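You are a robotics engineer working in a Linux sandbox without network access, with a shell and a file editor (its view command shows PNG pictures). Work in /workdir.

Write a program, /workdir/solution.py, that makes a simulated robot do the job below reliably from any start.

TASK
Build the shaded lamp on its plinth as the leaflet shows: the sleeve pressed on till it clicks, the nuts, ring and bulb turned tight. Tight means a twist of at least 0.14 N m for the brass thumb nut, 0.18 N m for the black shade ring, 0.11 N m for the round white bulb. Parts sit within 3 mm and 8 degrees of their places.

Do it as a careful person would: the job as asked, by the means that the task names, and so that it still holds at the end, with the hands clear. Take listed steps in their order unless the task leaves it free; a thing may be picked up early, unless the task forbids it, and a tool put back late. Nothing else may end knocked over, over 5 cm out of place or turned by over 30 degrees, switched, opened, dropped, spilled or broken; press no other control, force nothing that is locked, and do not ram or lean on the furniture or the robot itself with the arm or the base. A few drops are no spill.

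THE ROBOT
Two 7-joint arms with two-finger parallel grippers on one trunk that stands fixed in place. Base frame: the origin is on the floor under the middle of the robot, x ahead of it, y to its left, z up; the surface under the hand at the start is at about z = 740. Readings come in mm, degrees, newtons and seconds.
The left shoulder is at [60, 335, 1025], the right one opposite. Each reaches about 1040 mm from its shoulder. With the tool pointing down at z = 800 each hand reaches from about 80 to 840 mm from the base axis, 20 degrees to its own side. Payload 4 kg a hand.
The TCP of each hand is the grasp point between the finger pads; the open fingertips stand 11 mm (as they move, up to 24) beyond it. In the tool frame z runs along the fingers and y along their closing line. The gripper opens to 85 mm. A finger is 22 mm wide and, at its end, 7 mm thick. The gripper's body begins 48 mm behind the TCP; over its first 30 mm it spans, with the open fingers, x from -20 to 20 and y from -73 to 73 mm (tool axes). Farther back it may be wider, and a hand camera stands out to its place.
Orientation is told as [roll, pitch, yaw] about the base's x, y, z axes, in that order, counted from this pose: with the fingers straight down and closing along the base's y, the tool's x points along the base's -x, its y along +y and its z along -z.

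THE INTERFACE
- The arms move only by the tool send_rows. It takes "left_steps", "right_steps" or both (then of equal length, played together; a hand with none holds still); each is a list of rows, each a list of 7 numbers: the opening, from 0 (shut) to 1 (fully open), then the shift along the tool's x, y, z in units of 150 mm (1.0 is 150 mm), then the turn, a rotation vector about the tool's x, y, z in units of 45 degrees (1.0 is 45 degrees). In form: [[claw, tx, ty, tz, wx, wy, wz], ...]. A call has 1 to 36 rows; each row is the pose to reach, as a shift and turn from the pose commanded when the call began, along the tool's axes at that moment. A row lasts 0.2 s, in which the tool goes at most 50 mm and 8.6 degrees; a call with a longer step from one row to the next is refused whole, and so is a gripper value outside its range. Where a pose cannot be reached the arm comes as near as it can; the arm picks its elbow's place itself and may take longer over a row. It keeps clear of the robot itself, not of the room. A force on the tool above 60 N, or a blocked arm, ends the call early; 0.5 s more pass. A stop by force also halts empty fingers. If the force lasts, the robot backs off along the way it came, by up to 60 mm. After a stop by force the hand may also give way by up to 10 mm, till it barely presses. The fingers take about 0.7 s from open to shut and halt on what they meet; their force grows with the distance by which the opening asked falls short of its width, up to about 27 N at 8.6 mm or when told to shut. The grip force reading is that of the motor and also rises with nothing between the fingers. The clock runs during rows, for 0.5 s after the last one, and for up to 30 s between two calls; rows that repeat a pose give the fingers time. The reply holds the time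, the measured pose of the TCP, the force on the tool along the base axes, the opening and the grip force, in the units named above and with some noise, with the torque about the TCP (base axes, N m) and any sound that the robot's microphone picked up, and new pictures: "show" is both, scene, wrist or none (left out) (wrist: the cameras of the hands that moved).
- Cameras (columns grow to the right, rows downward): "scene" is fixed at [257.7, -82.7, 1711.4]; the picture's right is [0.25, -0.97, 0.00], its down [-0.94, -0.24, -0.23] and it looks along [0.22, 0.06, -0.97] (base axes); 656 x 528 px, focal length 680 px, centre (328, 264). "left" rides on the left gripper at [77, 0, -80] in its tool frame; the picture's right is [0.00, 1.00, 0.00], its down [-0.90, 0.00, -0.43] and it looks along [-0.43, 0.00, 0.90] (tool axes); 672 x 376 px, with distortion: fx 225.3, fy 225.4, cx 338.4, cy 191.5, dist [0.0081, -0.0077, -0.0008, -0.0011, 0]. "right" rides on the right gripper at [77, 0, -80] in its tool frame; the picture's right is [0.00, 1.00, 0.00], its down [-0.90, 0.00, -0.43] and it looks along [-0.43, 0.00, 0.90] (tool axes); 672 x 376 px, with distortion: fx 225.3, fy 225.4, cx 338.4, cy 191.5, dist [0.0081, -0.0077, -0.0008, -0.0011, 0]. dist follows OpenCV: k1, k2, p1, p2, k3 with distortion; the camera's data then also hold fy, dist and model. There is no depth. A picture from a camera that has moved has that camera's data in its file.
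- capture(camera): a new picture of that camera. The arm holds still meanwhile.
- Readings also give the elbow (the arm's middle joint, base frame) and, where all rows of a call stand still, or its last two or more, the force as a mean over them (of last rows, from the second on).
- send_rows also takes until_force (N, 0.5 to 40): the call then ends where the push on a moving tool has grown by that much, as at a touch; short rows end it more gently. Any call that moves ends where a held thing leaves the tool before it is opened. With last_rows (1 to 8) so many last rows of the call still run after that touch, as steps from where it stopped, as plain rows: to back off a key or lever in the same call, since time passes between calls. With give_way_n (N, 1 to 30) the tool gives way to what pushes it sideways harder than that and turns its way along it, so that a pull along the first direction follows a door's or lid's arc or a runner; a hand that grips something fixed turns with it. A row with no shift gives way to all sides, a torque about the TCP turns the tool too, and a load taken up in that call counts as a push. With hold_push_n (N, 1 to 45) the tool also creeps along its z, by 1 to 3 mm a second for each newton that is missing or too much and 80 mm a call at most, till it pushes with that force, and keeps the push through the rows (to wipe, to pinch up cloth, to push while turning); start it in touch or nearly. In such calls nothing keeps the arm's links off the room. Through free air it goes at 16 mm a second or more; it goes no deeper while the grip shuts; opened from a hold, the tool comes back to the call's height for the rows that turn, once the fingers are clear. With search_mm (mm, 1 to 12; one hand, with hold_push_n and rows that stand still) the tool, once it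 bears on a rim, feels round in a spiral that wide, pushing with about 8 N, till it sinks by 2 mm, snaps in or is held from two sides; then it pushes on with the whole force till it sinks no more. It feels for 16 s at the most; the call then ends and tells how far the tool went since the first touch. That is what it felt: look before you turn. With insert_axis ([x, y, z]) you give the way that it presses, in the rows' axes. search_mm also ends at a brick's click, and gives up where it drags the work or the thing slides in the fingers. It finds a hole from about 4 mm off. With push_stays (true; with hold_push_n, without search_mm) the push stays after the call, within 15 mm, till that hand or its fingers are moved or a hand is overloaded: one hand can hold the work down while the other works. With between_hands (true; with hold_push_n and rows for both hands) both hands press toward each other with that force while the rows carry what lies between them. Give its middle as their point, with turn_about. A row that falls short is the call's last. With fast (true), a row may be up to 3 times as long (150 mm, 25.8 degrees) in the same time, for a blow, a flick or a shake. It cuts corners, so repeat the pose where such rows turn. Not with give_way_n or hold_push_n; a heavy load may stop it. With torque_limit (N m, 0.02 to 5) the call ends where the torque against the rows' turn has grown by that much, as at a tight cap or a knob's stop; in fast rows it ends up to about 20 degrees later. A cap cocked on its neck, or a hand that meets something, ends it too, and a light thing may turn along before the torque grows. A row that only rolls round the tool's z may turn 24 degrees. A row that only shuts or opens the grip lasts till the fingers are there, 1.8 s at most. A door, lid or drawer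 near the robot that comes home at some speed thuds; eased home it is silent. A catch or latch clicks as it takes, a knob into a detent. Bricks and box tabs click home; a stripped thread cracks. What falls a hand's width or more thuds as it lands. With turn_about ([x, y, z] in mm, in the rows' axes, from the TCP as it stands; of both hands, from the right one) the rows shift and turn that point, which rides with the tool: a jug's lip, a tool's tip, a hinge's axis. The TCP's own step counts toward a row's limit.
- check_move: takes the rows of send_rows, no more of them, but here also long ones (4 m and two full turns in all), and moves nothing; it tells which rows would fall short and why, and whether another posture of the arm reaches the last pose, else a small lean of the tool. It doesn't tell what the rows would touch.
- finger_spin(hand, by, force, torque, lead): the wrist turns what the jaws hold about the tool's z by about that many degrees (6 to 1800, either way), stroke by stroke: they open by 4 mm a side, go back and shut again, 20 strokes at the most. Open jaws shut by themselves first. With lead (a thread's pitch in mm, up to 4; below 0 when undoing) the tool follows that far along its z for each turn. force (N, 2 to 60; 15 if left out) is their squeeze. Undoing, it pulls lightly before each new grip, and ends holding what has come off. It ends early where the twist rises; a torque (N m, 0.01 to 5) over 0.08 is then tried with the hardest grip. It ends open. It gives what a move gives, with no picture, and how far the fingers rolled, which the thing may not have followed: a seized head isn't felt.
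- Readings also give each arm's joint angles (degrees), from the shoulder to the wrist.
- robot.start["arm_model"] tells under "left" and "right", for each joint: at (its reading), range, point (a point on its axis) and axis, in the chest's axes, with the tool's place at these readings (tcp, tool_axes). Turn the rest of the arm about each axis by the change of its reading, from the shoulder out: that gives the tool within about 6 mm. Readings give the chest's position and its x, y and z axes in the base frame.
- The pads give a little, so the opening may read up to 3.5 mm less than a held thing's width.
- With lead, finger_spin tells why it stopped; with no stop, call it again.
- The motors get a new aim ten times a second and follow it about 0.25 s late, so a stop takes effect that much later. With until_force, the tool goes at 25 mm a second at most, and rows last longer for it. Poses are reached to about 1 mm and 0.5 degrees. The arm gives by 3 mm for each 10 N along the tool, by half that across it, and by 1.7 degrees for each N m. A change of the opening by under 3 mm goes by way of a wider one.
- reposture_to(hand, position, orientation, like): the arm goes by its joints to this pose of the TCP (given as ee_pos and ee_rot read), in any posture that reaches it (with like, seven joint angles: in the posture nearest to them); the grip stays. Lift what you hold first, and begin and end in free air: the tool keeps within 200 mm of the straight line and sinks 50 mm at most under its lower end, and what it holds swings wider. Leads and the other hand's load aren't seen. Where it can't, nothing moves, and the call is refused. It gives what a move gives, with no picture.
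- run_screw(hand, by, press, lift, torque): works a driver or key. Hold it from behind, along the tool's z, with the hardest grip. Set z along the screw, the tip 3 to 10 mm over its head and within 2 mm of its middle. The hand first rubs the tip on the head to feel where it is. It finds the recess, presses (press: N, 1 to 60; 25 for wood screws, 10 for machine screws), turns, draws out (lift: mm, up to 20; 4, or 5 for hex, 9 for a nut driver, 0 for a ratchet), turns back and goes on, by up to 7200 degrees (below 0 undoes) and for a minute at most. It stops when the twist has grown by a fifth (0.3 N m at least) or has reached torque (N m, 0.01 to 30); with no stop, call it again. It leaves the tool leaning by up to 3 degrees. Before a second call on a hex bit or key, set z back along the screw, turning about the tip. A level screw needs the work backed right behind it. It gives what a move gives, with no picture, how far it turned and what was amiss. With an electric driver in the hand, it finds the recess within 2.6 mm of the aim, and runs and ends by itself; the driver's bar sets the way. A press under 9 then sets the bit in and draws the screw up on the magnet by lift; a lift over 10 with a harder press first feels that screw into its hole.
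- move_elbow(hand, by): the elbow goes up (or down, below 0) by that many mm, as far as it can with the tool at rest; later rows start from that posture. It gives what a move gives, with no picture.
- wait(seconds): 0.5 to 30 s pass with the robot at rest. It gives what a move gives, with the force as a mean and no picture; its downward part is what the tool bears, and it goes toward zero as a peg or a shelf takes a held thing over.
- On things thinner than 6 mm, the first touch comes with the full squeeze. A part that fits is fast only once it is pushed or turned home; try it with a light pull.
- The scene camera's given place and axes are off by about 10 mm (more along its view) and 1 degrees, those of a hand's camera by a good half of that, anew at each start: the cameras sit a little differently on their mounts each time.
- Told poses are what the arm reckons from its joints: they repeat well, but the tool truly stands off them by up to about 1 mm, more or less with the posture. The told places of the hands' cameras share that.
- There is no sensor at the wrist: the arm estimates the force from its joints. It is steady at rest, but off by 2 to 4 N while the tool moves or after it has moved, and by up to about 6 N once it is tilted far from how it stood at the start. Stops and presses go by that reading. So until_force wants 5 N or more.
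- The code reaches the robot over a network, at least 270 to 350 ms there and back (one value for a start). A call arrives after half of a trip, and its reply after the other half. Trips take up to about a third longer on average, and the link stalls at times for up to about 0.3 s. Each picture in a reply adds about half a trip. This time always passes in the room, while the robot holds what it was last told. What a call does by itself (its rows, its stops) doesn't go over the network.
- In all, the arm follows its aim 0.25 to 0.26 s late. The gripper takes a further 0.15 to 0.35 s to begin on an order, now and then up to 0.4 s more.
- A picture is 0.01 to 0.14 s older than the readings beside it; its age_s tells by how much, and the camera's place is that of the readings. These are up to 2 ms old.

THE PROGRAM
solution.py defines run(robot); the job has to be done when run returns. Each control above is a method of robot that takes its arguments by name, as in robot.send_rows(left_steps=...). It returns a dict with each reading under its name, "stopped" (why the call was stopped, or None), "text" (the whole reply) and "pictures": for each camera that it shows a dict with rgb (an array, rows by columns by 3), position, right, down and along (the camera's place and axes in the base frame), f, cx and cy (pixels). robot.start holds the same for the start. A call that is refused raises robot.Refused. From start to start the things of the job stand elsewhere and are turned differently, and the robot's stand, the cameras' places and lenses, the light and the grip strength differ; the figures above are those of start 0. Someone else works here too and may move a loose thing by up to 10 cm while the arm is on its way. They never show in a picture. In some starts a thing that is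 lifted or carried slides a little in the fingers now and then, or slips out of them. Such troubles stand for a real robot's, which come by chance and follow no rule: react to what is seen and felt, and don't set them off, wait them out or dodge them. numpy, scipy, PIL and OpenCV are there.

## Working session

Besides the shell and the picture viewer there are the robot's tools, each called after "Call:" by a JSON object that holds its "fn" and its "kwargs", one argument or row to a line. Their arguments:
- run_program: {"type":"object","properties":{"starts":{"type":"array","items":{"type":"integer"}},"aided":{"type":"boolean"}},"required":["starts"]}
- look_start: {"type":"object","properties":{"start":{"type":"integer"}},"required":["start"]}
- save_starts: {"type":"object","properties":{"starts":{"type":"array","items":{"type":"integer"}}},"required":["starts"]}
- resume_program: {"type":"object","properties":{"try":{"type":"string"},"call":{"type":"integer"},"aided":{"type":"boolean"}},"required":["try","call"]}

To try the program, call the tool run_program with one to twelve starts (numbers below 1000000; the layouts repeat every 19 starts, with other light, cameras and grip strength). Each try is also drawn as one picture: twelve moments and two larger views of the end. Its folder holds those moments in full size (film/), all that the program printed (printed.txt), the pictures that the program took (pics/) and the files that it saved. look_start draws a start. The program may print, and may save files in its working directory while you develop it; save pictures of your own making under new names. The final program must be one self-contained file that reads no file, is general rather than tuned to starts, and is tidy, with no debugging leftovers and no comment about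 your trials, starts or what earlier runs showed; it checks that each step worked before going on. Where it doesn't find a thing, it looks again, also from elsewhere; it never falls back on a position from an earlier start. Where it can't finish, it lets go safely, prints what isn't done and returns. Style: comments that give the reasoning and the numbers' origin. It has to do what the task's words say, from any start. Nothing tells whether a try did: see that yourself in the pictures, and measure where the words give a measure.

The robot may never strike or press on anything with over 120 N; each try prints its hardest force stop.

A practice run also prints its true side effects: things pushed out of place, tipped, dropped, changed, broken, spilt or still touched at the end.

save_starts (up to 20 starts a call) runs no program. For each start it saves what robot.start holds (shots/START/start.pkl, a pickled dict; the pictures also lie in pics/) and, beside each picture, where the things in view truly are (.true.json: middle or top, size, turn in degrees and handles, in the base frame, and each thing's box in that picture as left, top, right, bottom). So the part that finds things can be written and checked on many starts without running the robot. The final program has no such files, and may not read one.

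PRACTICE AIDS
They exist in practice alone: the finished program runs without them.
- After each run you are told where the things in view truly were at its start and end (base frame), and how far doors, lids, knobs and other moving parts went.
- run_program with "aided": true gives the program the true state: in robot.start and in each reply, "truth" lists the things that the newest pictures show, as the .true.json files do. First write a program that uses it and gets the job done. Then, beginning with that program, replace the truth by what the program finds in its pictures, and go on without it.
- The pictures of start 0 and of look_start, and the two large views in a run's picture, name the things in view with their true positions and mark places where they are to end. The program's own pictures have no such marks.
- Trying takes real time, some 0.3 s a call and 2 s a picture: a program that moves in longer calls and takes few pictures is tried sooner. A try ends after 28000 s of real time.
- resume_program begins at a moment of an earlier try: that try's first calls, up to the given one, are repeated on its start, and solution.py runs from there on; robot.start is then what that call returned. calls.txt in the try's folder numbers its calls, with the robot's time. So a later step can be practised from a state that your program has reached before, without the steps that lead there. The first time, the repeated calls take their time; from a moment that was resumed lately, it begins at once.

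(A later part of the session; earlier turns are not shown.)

View /workdir/w/scenes1.png

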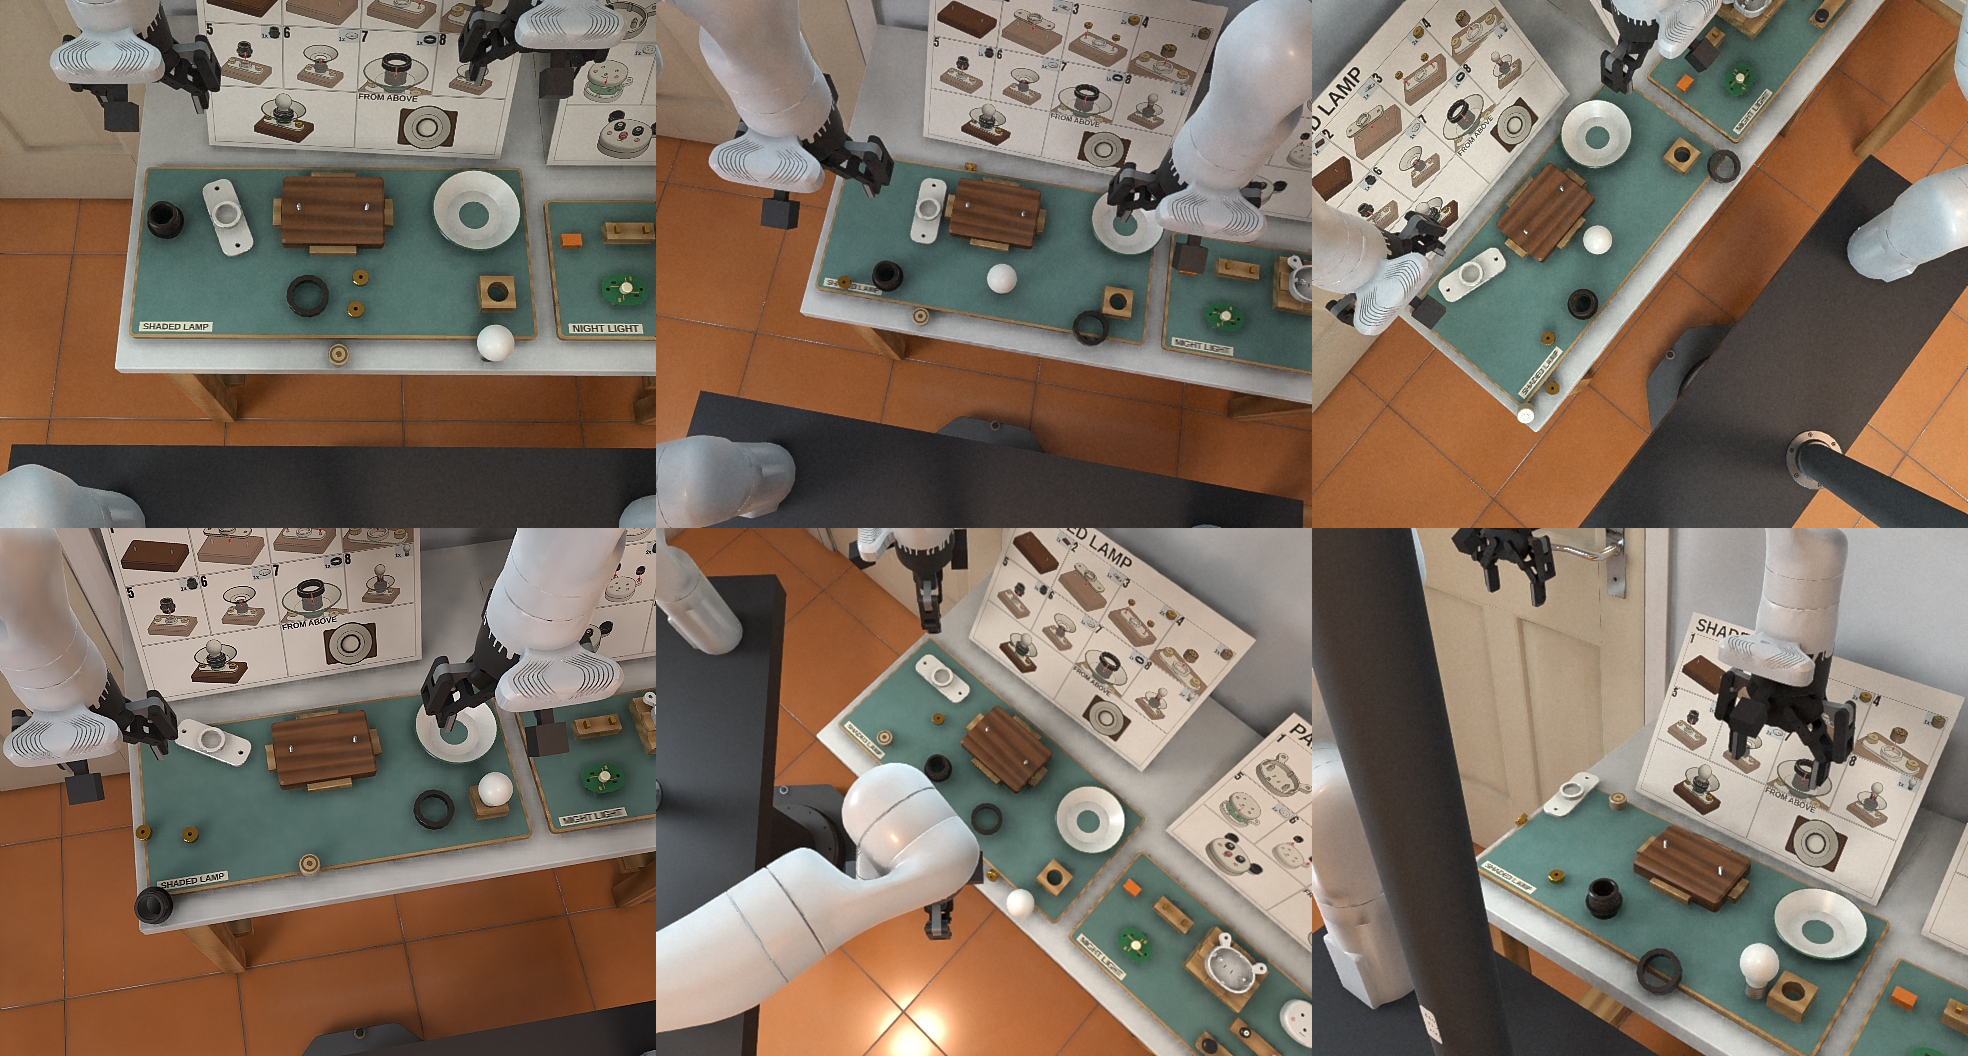

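View /workdir/w/scenes2.png

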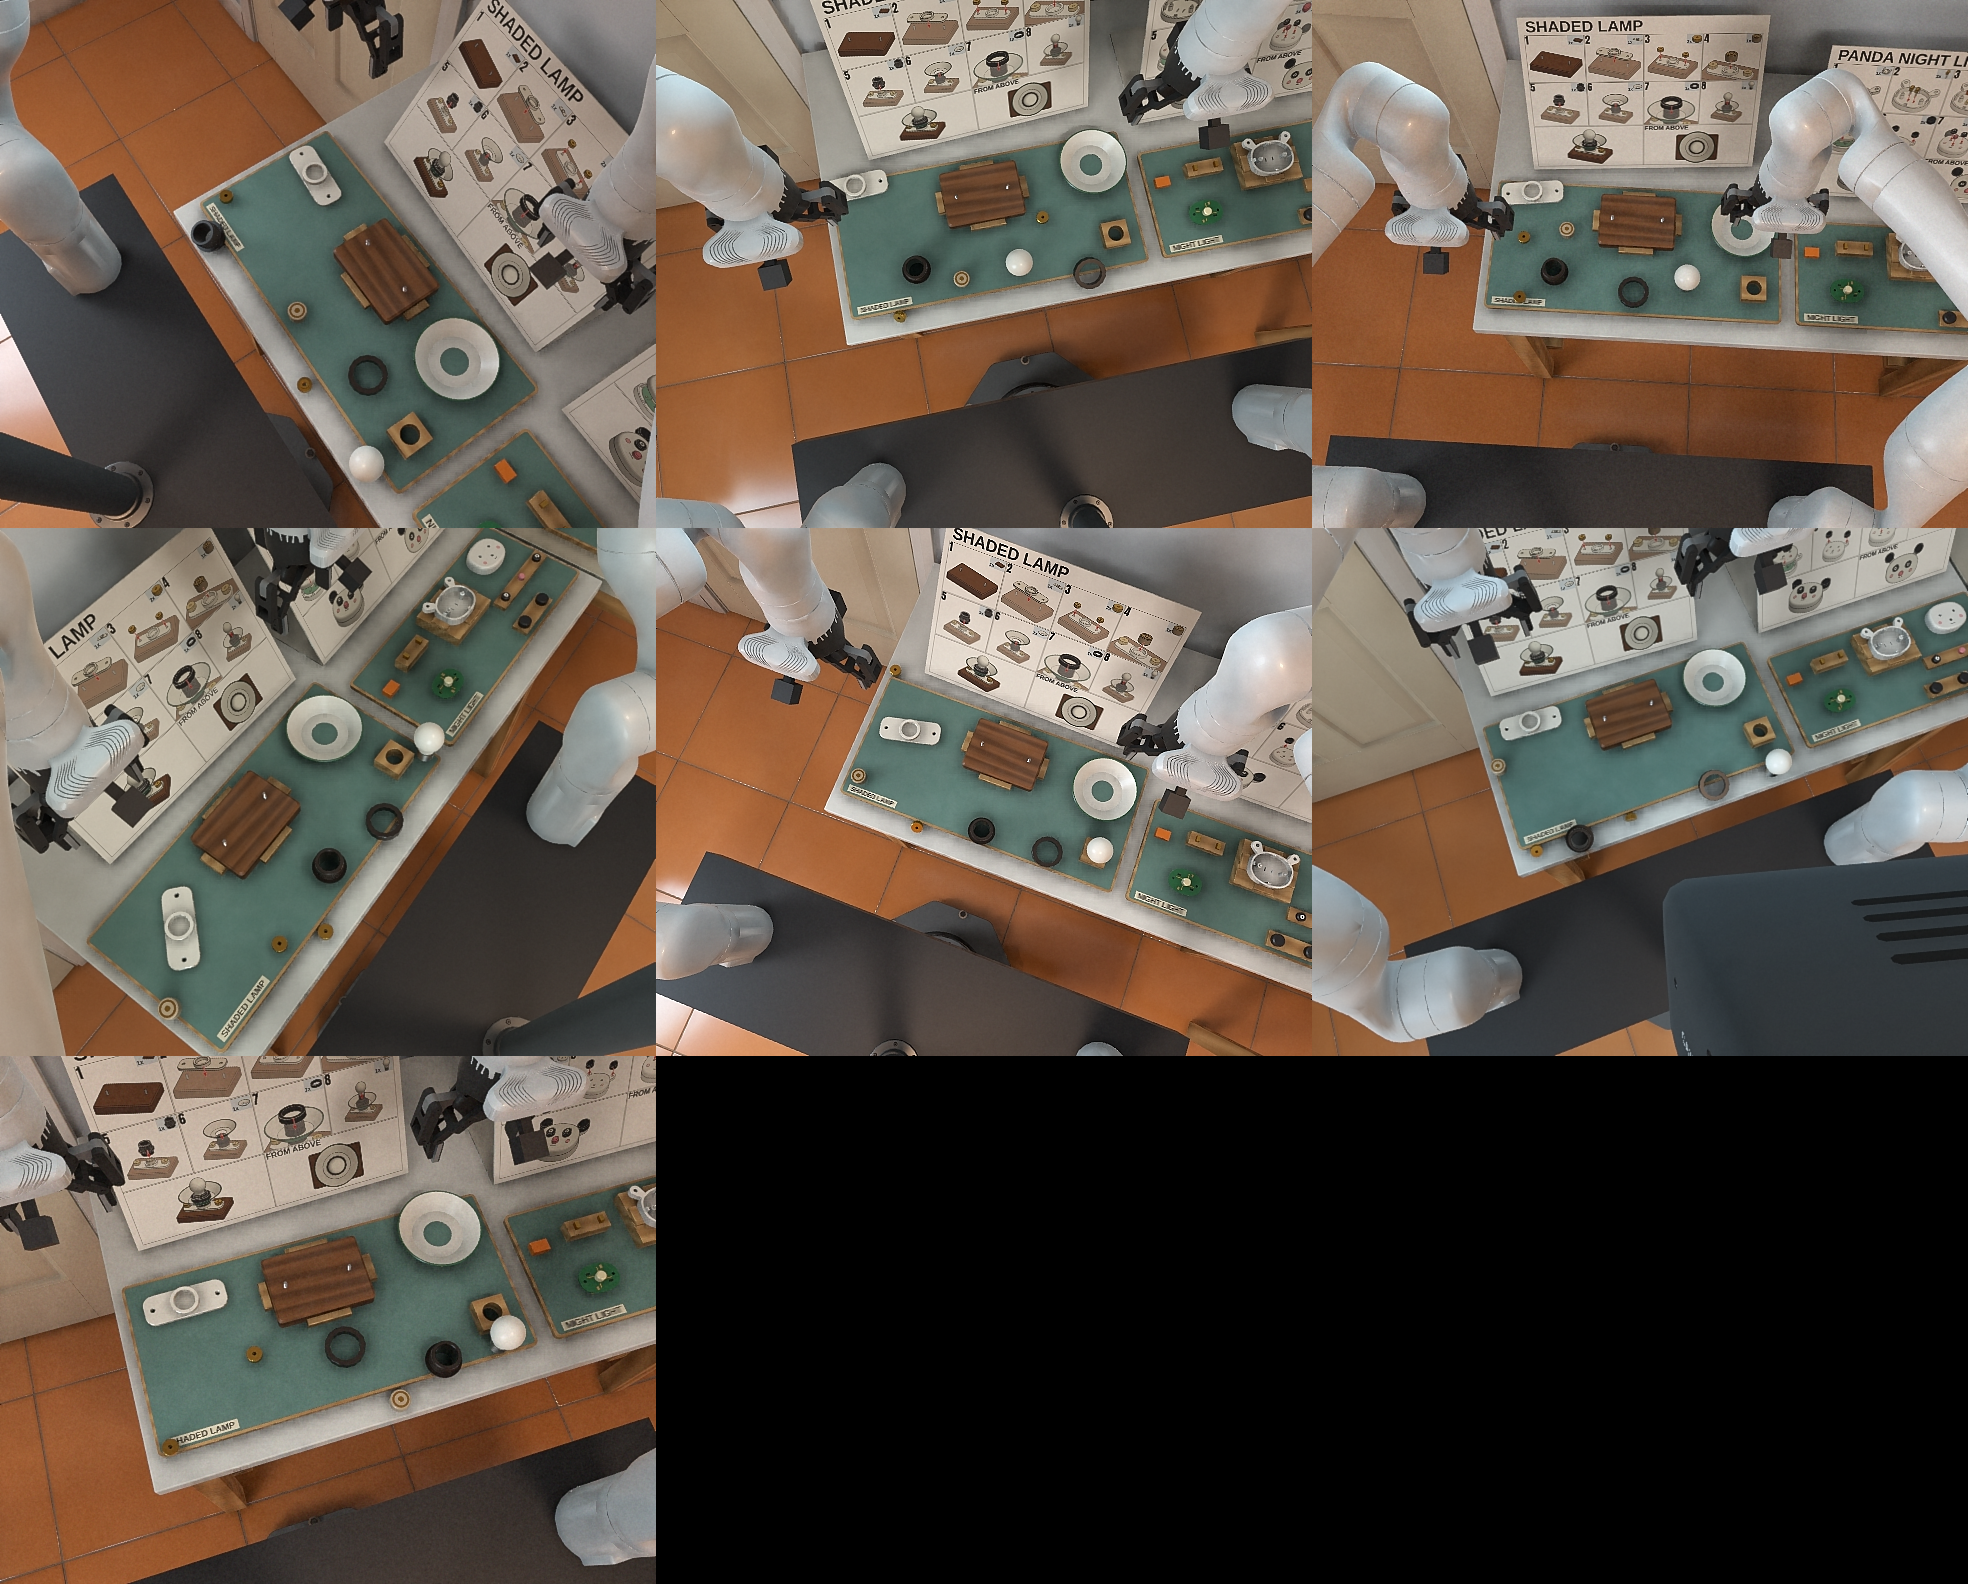

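```bash
cd /workdir; python3 -c "
import json,pickle
sz={}
for i in range(19):
    T={}
    for c in ['scene','left','right']:
        for t in json.load(open(f'shots/{i}/pics/000_{c}.true.json'))['things']:
            if 'centre' in t and 'size' in t: T[(t['name'],tuple(t['centre']))]=t
            else: print('??',t)
    s=pickle.load(open(f'shots/{i}/start.pkl','rb'))
    if i>11: print(i,s['left_ee_pos'],s['right_ee_pos'],s['chest position'],s['pictures']['scene']['position'])
    out=[]
    for (n,c),t in sorted(T.items()):
        if any(k in n for k in ['lamp','brass thumb','sleeve','shade','bulb','insert']):
            out.append(f\"{n.split()[-1]}({c[0]:.0f},{c[1]:.0f},{c[2]:.0f};{t['yaw']:.0f}{'T%d'%t['tilt'] if t['tilt'] else ''})\")
    if i>11: print('   ',' '.join(out))
    for (n,c),t in T.items(): sz.setdefault(n,set()).add(tuple(t['size']))
    print(i,[ (c,p['f'],p['cx'],p['cy'],p.get('dist'),p['rgb'].shape) for c,p in s['pictures'].items() if c!='left'])
for k,v in sz.items(): print(k,v)
"
```

```text
0 [('scene', 680.5, 328.0, 264.0, None, (528, 656, 3)), ('right', 225.3, 338.4, 191.5, array([ 0.0081, -0.0077, -0.0008, -0.0011,  0.    ]), (376, 672, 3))]
1 [('scene', 676.1, 328.0, 264.0, None, (528, 656, 3)), ('right', 225.3, 338.4, 191.5, array([ 0.0081, -0.0077, -0.0008, -0.0011,  0.    ]), (376, 672, 3))]
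2 [('scene', 725.3, 328.0, 264.0, None, (528, 656, 3)), ('right', 225.3, 338.4, 191.5, array([ 0.0081, -0.0077, -0.0008, -0.0011,  0.    ]), (376, 672, 3))]
3 [('scene', 561.9, 328.0, 264.0, None, (528, 656, 3)), ('right', 225.3, 338.4, 191.5, array([ 0.0081, -0.0077, -0.0008, -0.0011,  0.    ]), (376, 672, 3))]
4 [('scene', 725.3, 328.0, 264.0, None, (528, 656, 3)), ('right', 225.3, 338.4, 191.5, array([ 0.0081, -0.0077, -0.0008, -0.0011,  0.    ]), (376, 672, 3))]
5 [('scene', 707.4, 328.0, 264.0, None, (528, 656, 3)), ('right', 225.3, 338.4, 191.5, array([ 0.0081, -0.0077, -0.0008, -0.0011,  0.    ]), (376, 672, 3))]
6 [('scene', 725.3, 328.0, 264.0, None, (528, 656, 3)), ('right', 225.3, 338.4, 191.5, array([ 0.0081, -0.0077, -0.0008, -0.0011,  0.    ]), (376, 672, 3))]
7 [('scene', 600.5, 328.0, 264.0, None, (528, 656, 3)), ('right', 225.3, 338.4, 191.5, array([ 0.0081, -0.0077, -0.0008, -0.0011,  0.    ]), (376, 672, 3))]
8 [('scene', 598.5, 328.0, 264.0, None, (528, 656, 3)), ('right', 225.3, 338.4, 191.5, array([ 0.0081, -0.0077, -0.0008, -0.0011,  0.    ]), (376, 672, 3))]
9 [('scene', 686.8, 328.0, 264.0, None, (528, 656, 3)), ('right', 225.3, 338.4, 191.5, array([ 0.0081, -0.0077, -0.0008, -0.0011,  0.    ]), (376, 672, 3))]
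10 [('scene', 543.7, 328.0, 264.0, None, (528, 656, 3)), ('right', 225.3, 338.4, 191.5, array([ 0.0081, -0.0077, -0.0008, -0.0011,  0.    ]), (376, 672, 3))]
?? {'name': 'door lever', 'centre': [822.0, 561.0, 1021.0], 'handles': [[744.0, 592.0, 1022.0]], 'moves': 'turns', 'axis': [-1.0, 0.0, 0.0], 'pivot': [802.0, 522.0, 1020.0], 'now': -0.0, 'shut_open': [0.0, 40.0], 'box': [238, 13, 308, 34]}
?? {'name': 'door lever', 'centre': [822.0, 561.0, 1021.0], 'handles': [[744.0, 592.0, 1022.0]], 'moves': 'turns', 'axis': [-1.0, 0.0, 0.0], 'pivot': [802.0, 522.0, 1020.0], 'now': -0.0, 'shut_open': [0.0, 40.0]}
?? {'name': 'door lever', 'centre': [822.0, 561.0, 1021.0], 'handles': [[744.0, 592.0, 1022.0]], 'moves': 'turns', 'axis': [-1.0, 0.0, 0.0], 'pivot': [802.0, 522.0, 1020.0], 'now': -0.0, 'shut_open': [0.0, 40.0]}
11 [('scene', 725.3, 328.0, 264.0, None, (528, 656, 3)), ('right', 225.3, 338.4, 191.5, array([ 0.0081, -0.0077, -0.0008, -0.0011,  0.    ]), (376, 672, 3))]
12 [487.2, 240.6, 1038.0] [527.2, -129.6, 995.3] [-0.1, -0.0, 1024.7] [ 148.5 -217.2 1666.6]
    sleeve(233,260,766;-90T21) ring(310,-55,758;-90) nut(230,-13,746;-172T180) nut(292,307,758;-117) insert(279,79,761;-58) shade(425,-108,763;-15) plinth(425,60,769;-90) holder(432,262,759;-95) bulb(235,-155,779;89) leaflet(646,39,873;-95) board(375,60,757;-90)
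12 [('scene', 648.5, 328.0, 264.0, None, (528, 656, 3)), ('right', 225.3, 338.4, 191.5, array([ 0.0081, -0.0077, -0.0008, -0.0011,  0.    ]), (376, 672, 3))]
13 [446.1, 310.4, 1059.7] [510.0, -187.6, 1038.4] [0.1, 0.1, 1024.7] [ 231.3  112.7 1755.4]
    sleeve(413,199,772;176) ring(349,-97,758;60T25) nut(341,243,750;-140T52) nut(463,-37,758;-7) insert(382,125,761;-13) shade(544,-146,763;14) plinth(525,60,769;-90) holder(586,281,759;92) bulb(384,25,791;-130) leaflet(743,47,873;-87) board(475,60,757;-90)
13 [('scene', 565.9, 328.0, 264.0, None, (528, 656, 3)), ('right', 225.3, 338.4, 191.5, array([ 0.0081, -0.0077, -0.0008, -0.0011,  0.    ]), (376, 672, 3))]
14 [419.0, 189.1, 1099.5] [490.1, -235.2, 1019.6] [-0.1, 0.1, 1024.8] [  82.5  -57.7 2019.1]
    sleeve(468,104,772;77) ring(441,-40,758;75) nut(420,163,758;52) nut(534,167,758;167) insert(552,89,761;-116) shade(575,-235,763;-90) plinth(575,-40,769;-90) holder(626,161,759;97) bulb(459,-133,791;-97) leaflet(791,-38,873;-86) board(525,-40,757;-90)
14 [('scene', 725.3, 328.0, 264.0, None, (528, 656, 3)), ('right', 225.3, 338.4, 191.5, array([ 0.0081, -0.0077, -0.0008, -0.0011,  0.    ]), (376, 672, 3))]
15 [447.0, 107.4, 1066.0] [476.5, -262.3, 999.2] [0.1, -0.2, 1024.7] [  81.7  205.5 1676.6]
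    sleeve(285,-56,772;84) ring(262,-163,758;-64) nut(237,19,746;130) nut(276,72,758;83) insert(341,224,761;71T9) shade(425,-235,763;-90) plinth(425,-40,769;-90) holder(403,134,759;-42) bulb(275,-295,791;-177) leaflet(637,-91,873;-93) board(375,-40,757;-90)
15 [('scene', 678.4, 328.0, 264.0, None, (528, 656, 3)), ('right', 225.3, 338.4, 191.5, array([ 0.0081, -0.0077, -0.0008, -0.0011,  0.    ]), (376, 672, 3))]
16 [476.0, 261.9, 1036.2] [502.8, -206.4, 1053.1] [-0.0, -0.0, 1024.8] [ 233.6  -40.3 1739.2]
    sleeve(372,1,772;-144) ring(379,-124,758;52) nut(341,117,748;42T40) nut(615,274,746;77) insert(389,251,761;153) shade(525,-185,763;-90) plinth(525,10,769;-90) holder(507,197,759;103) bulb(407,-205,791;-90) leaflet(722,6,873;-92) board(475,10,757;-90)
16 [('scene', 541.1, 328.0, 264.0, None, (528, 656, 3)), ('right', 225.3, 338.4, 191.5, array([ 0.0081, -0.0077, -0.0008, -0.0011,  0.    ]), (376, 672, 3))]
17 [440.9, 130.4, 1100.9] [421.0, -185.6, 1094.5] [-0.0, 0.0, 1024.8] [  30.4   76.6 1706.6]
    sleeve(231,120,765;86T19) ring(243,-140,755;68T20) nut(241,22,750;83T90) nut(241,200,748;37T37) insert(409,218,761;149) shade(436,-217,763;-81) plinth(425,-40,769;-90) holder(474,138,759;86) bulb(235,-254,779;-125) leaflet(644,-20,873;-93) board(375,-40,757;-90)
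17 [('scene', 539.4, 328.0, 264.0, None, (528, 656, 3)), ('right', 225.3, 338.4, 191.5, array([ 0.0081, -0.0077, -0.0008, -0.0011,  0.    ]), (376, 672, 3))]
18 [514.7, 172.9, 1029.3] [474.2, -264.1, 1029.1] [0.1, -0.1, 1024.8] [ 101.8   27.  1677.5]
    sleeve(313,-218,772;28) ring(372,-98,758;135) nut(307,159,758;-178) nut(397,23,758;162) insert(281,-147,749;-61) shade(500,-281,763;83) plinth(475,-90,769;-90) holder(500,95,759;-90) bulb(314,-301,791;125) leaflet(705,-64,873;-88) board(425,-90,757;-90)
18 [('scene', 702.4, 328.0, 264.0, None, (528, 656, 3)), ('right', 225.3, 338.4, 191.5, array([ 0.0081, -0.0077, -0.0008, -0.0011,  0.    ]), (376, 672, 3))]
porcelain lamp holder {(116.0, 44.0, 14.0)}
contact insert {(28.0, 28.0, 18.0)}
enamel lamp shade {(120.0, 120.0, 21.0)}
brass thumb nut {(22.0, 22.0, 12.0)}
black holder sleeve {(50.0, 50.0, 40.0)}
black shade ring {(56.0, 56.0, 13.0)}
round white bulb {(45.0, 45.0, 78.0)}
orange pin keeper {(26.0, 17.0, 12.0)}
flat mains blade {(6.0, 10.0, 27.0)}
green circuit board {(60.0, 43.0, 12.0)}
lamp plinth {(140.0, 100.0, 35.0)}
shaded lamp work board {(536.0, 250.0, 34.0)}
shaded lamp leaflet {(420.0, 193.0, 265.0)}
night light back shell {(85.0, 71.0, 21.0)}
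night light leaflet {(420.0, 193.0, 265.0)}
```

```bash
cd /workdir; mkdir -p dev; cat > dev/base.py <<'EOF'
import math, pickle, time
import numpy as np, cv2
from scipy.spatial.transform import Rotation as Rot
R0 = np.diag([-1.0, 1.0, -1.0])
def rot_of(rpy): return Rot.from_euler('xyz', rpy, degrees=True).as_matrix() @ R0
def down(yaw=0, pitch=0, roll=0): return rot_of([roll, pitch, yaw])
class Arm:
    def __init__(s, robot, side):
        s.r, s.side = robot, side; s.last = robot.start; s.open = robot.start[side+'_grip_width']/85.2 if robot.start[side+'_finger_force']<3 else 0
        s.open=min(1,s.open)
    @property
    def p(s): return np.array(s.last[s.side+'_ee_pos'], float)
    @property
    def R(s): return rot_of(s.last[s.side+'_ee_rot'])
    def send(s, rows, **kw):
        s.last = s.r.send_rows(**{s.side+'_steps': [list(map(float,r)) for r in rows]}, **kw); return s.last
    def go(s, p=None, R=None, op=None, step=40, hold=0, **kw):
        if op is not None: s.open = op
        p = s.p if p is None else np.array(p, float); R = s.R if R is None else R
        d = s.R.T @ (p - s.p); w = Rot.from_matrix(s.R.T @ R).as_rotvec(degrees=True)
        n = max(1, math.ceil(np.linalg.norm(d)/step), math.ceil(np.linalg.norm(w)/8))
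        rows = [[s.open, *(d*k/n/150), *(w*k/n/45)] for k in range(1, n+1)]
        rows += [rows[-1]]*hold
        return s.send(rows, **kw)
    def st(s, tag=''):
        l=s.last; k=s.side
        print(tag, 't', l['time'], l[k+'_ee_pos'], l[k+'_ee_rot'], 'F', l[k+'_ft_force'], 'T', l[k+'_torque'], 'w', l[k+'_grip_width'], 'ff', l[k+'_finger_force'], 'j7', l[k+'_joint angles'][-1], 'stop', l['stopped'], extra(l))
def extra(l):
    return [x for x in l['text'].split('\n') if not x.startswith(('left_','right_','time','chest'))]
def things(r, key):
    return [t for t in r['truth'] if key in t['name']]
EOF
cat dev/base.py > solution.py; cat >> solution.py <<'EOF'
def run(robot):
    print([m for m in dir(robot) if not m.startswith('_')])
    print(type(robot.start['truth']), robot.start['truth'])
    L = Arm(robot, 'left'); Rr = Arm(robot, 'right')
    T = robot.start
    Rr.go([400,-400,1050]); Rr.st()
    lf = np.array(things(T,'lamp leaflet')[0]['centre'])
    # face the leaflet
    n=np.array([-0.81,0,0.59])
    for dy,dz,dist in [(0,0,210),(100,60,130),(-100,60,130),(100,-40,130),(-100,-40,130)]:
        R = down(0,-28)
        up=np.array([0.59,0,0.81])
        cam = lf + n*(dist+10) + up*(dz+25) + [0,dy,0]
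        p = cam - R@np.array([77,0,-80])
        L.go(p,R,show='wrist',hold=1); L.st()
    L.go([450,0,1000],down())
    for key in ['plinth','lamp holder','insert','sleeve','shade ring','thumb nut','bulb','enamel']:
        t=things(T,key)
        if not t: continue
        t=t[0]; c=np.array(t['centre']); top=t['foot_top_z'][1]
        L.go([c[0],c[1],900],down())
        L.go([c[0]+10,c[1],top+35],down(),show='wrist',hold=1); L.st(key)
        L.go([c[0],c[1],900],down())
    print(L.last['text']); print(L.last.keys())
EOF
```

```text
(no output)
```

Call:
{"fn": "run_program", "kwargs": {
  "starts": [14],
  "aided": true
}}

```text
start 14: the program ran to its end; ended at 62 s after 31 calls; force stops 0; side effects: none; picture: runs/002_start14/film.png
truly, at the start (base frame, mm): porcelain lamp holder middle [626.0, 161.0, 759.0], turned 97.0 degrees; contact insert middle [552.0, 89.0, 761.0], turned -116.0 degrees; enamel lamp shade middle [575.0, -235.0, 763.0], turned -90.0 degrees; brass thumb nut middle [420.0, 163.0, 758.0], turned 52.0 degrees; brass thumb nut middle [534.0, 167.0, 758.0], turned 167.0 degrees; black holder sleeve middle [468.0, 104.0, 772.0], turned 77.0 degrees; black shade ring middle [441.0, -40.0, 758.0], turned 75.0 degrees; round white bulb middle [459.0, -133.0, 791.0], turned -97.0 degrees; orange pin keeper middle [535.0, -363.0, 758.0], turned -90.0 degrees; flat mains blade middle [545.0, -421.0, 766.0], turned -90.0 degrees; green circuit board middle [465.0, -425.0, 766.0], turned -90.0 degrees; lamp plinth middle [575.0, -40.0, 769.0], turned -90.0 degrees; shaded lamp work board middle [525.0, -40.0, 757.0], turned -90.0 degrees; flat mains blade middle [545.0, -459.0, 766.0], turned -90.0 degrees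; night light back shell middle [541.0, -555.0, 783.0], turned -90.0 degrees; shaded lamp leaflet middle [791.0, -38.0, 873.0], turned -86.0 degrees
truly, at the end (base frame, mm): porcelain lamp holder middle [626.0, 161.0, 759.0], turned 97.0 degrees; contact insert middle [552.0, 89.0, 761.0], turned -116.0 degrees; enamel lamp shade middle [575.0, -235.0, 763.0], turned -90.0 degrees; brass thumb nut middle [420.0, 163.0, 758.0], turned 52.0 degrees; brass thumb nut middle [534.0, 167.0, 758.0], turned 167.0 degrees; black holder sleeve middle [468.0, 104.0, 772.0], turned 77.0 degrees; black shade ring middle [441.0, -40.0, 758.0], turned 75.0 degrees; round white bulb middle [459.0, -133.0, 791.0], turned -97.0 degrees; orange pin keeper middle [535.0, -363.0, 758.0], turned -90.0 degrees; lamp plinth middle [575.0, -40.0, 769.0], turned -90.0 degrees; shaded lamp work board middle [525.0, -40.0, 757.0], turned -90.0 degrees; flat mains blade middle [545.0, -421.0, 766.0], turned -90.0 degrees; green circuit board middle [465.0, -425.0, 766.0], turned -90.0 degrees; flat mains blade middle [545.0, -459.0, 766.0], turned -90.0 degrees; shaded lamp leaflet middle [808.0, -25.0, 873.0], turned -89.0 degrees; night light back shell middle [541.0, -555.0, 783.0], turned -90.0 degrees
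]"]
sleeve t 37.8 [478.2, 103.8, 826.5] [0.1, 0.2, -0.1] F [0.6, -0.1, 0.5] T [-0.03, 0.06, 0.07] w 85.3 ff 0.1 j7 133.8 stop None ["left joints allow a turn about the tool's z of: [80.0, -360.0]"]
shade ring t 44.1 [450.5, -40.8, 799.7] [0.1, 0.0, 0.1] F [-0.5, -0.6, 0.4] T [0.15, -0.05, 0.05] w 85.3 ff 0.0 j7 119.3 stop None ["left joints allow a turn about the tool's z of: [80.0, -360.0]"]
thumb nut t 49.6 [430.3, 162.8, 798.7] [0.2, 0.3, -0.3] F [0.1, 0.9, 0.6] T [-0.13, -0.04, 0.06] w 85.3 ff 0.1 j7 134.5 stop None ["left joints allow a turn about the tool's z of: [80.0, -360.0]"]
bulb t 55.1 [468.9, -133.7, 865.9] [-0.4, -0.1, -0.2] F [0.2, 1.3, 0.9] T [-0.19, -0.03, 0.08] w 85.3 ff 0.1 j7 120.0 stop None ["left joints allow a turn about the tool's z of: [70.0, -330.0]"]
enamel t 60.2 [541.1, -203.5, 889.0] [-0.6, -0.5, 0.2] F [0.5, 0.5, 0.5] T [0.02, 0.08, 0.03] w 85.3 ff 0.1 j7 131.7 stop None ['left hand out of reach, approached as far as the arm can: row 1 (row 1: joint 4 at its end (1 is at the shoulder); short by 25.0 mm and 0.0 degrees)', "left joints allow a turn about the tool's z of: [40.0, -300.0]"]
time: 61.5
left_ee_pos: [541.5, -203.6, 889.4]
left_ee_rot: [-0.6, -0.6, 0.1]
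left_ft_force: [0.3, 0.5, 0.3]
left_torque: [0.01, 0.0, -0.02]
left_grip_width: 85.3
left_finger_force: 0.1
left_joint angles: [47.7, 76.2, -21.2, 1.2, 21.1, 101.8, 131.7]
left_elbow: [339.0, 32.1, 1127.1]
left hand out of reach, approached as far as the arm can: row 1 (row 1: joint 4 at its end (1 is at the shoulder); short by 23.0 mm and 1.0 degrees)
right_ee_pos: [399.9, -400.1, 1050.0]
right_ee_rot: [0.0, -0.1, 0.0]
right_ft_force: [0.8, 1.9, -0.1]
right_torque: [-0.27, 0.17, 0.01]
right_grip_width: 85.3
right_finger_force: 0.0
right_joint angles: [-71.4, 24.3, -83.5, 98.0, 24.5, 80.0, 164.0]
right_elbow: [103.0, -491.8, 1411.0]
left joints allow a turn about the tool's z of: [40.0, -300.0]
chest position: [-0.1, 0.1, 1024.8]
chest axes: [[1.0, 0.0, 0.0], [0.0, 1.0, 0.0], [0.0, 0.0, 1.0]]
dict_keys(['stopped', 'text', 'time', 'left_ee_pos', 'left_ee_rot', 'left_ft_force', 'left_torque', 'left_grip_width', 'left_finger_force', 'left_joint angles', 'left_elbow', 'left hand out of reach, approached as far as the arm can', 'right_ee_pos', 'right_ee_rot', 'right_ft_force', 'right_torque', 'right_grip_width', 'right_finger_force', 'right_joint angles', 'right_elbow', "left joints allow a turn about the tool's z of", 'chest position', 'chest axes', 'truth', 'pictures'])
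```

```bash
cd /workdir; ls -R runs/002_start14; head -c 600 runs/002_start14/printed.txt; cat runs/002_start14/calls.txt | head -8 | cut -c1-300
```

```text
runs/002_start14:
calls.txt
film
film.png
pics
printed.txt
solution.py

runs/002_start14/film:
00_0s.png
01_5s.png
02_11s.png
03_16s.png
04_22s.png
05_28s.png
06_35s.png
07_42s.png
08_48s.png
09_54s.png
10_59s.png
11_62s.png

runs/002_start14/pics:
000_left.json
000_left.png
000_right.json
000_right.png
000_scene.json
000_scene.png
002_left.json
002_left.png
004_left.json
004_left.png
005_left.json
005_left.png
007_left.json
007_left.png
008_left.json
008_left.png
013_left.json
013_left.png
016_left.json
016_left.png
020_left.json
020_left.png
024_left.json
024_left.png
028_left.json
028_left.png
032_left.json
032_left.png
036_left.json
036_left.png
040_left.json
040_left.png
['Refused', 'start']
<class 'list'> [{'name': 'porcelain lamp holder', 'centre': [626.0, 161.0, 759.0], 'size': [116.0, 44.0, 14.0], 'yaw': 97.0, 'tilt': 0, 'foot_top_z': [752.0, 766.0]}, {'name': 'contact insert', 'centre': [552.0, 89.0, 761.0], 'size': [28.0, 28.0, 18.0], 'yaw': -116.0, 'tilt': 0, 'foot_top_z': [752.0, 770.0]}, {'name': 'enamel lamp shade', 'centre': [575.0, -235.0, 763.0], 'size': [120.0, 120.0, 21.0], 'yaw': -90.0, 'tilt': 0, 'foot_top_z': [752.0, 773.0]}, {'name': 'brass thumb nut', 'centre': [420.0, 163.0, 758.0], 'size': [22.0, 22.0, 12.0], 'yaw': 52.0, 'tilt': 0, 'foot1 1.7 s send_rows
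2 5.2 s send_rows
3 8.0 s send_rows
4 10.6 s send_rows
5 13.7 s send_rows
6 16.5 s send_rows
7 19.8 s send_rows
8 21.7 s send_rows
```

View /workdir/runs/002_start14/film.png

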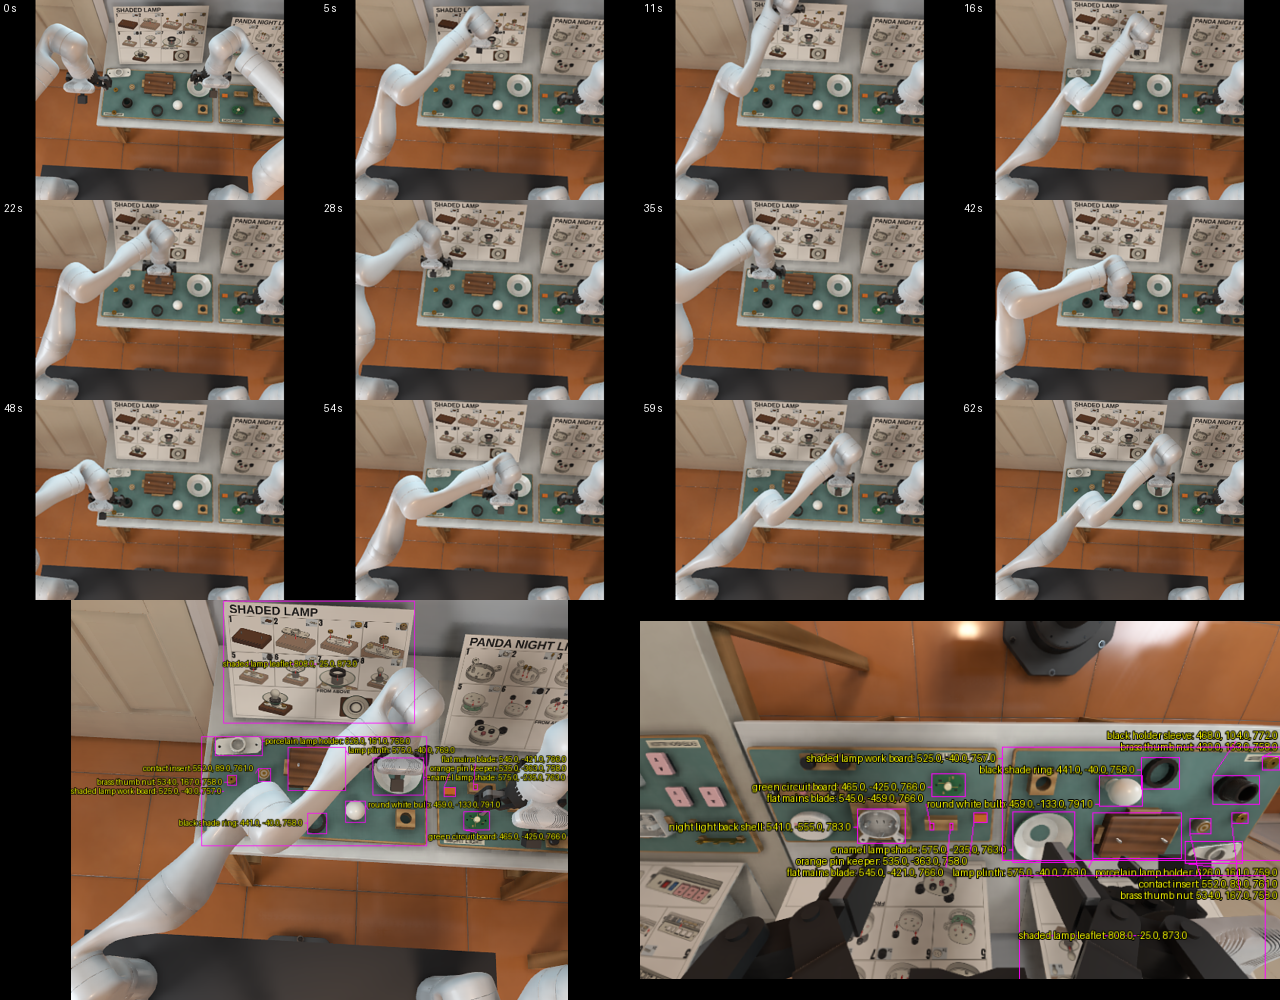

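```bash
cd /workdir; python3 -c "
import cv2,numpy as np,glob
fs=sorted(glob.glob('runs/002_start14/pics/*_left.png'))[1:]
ims=[cv2.rotate(cv2.imread(f),cv2.ROTATE_180) for f in fs]
a=[cv2.resize(i,None,fx=1.45,fy=1.45,interpolation=cv2.INTER_CUBIC) for i in ims[1:5]]
cv2.imwrite('w/leaf.png',np.vstack([np.hstack(a[:2]),np.hstack(a[2:])]))
b=[cv2.resize(i[120:376,170:500],None,fx=1.5,fy=1.5,interpolation=cv2.INTER_CUBIC) for i in ims[5:13]]
cv2.imwrite('w/parts.png',np.vstack([np.hstack(b[:4]),np.hstack(b[4:])]))
"
```

```text
(no output)
```

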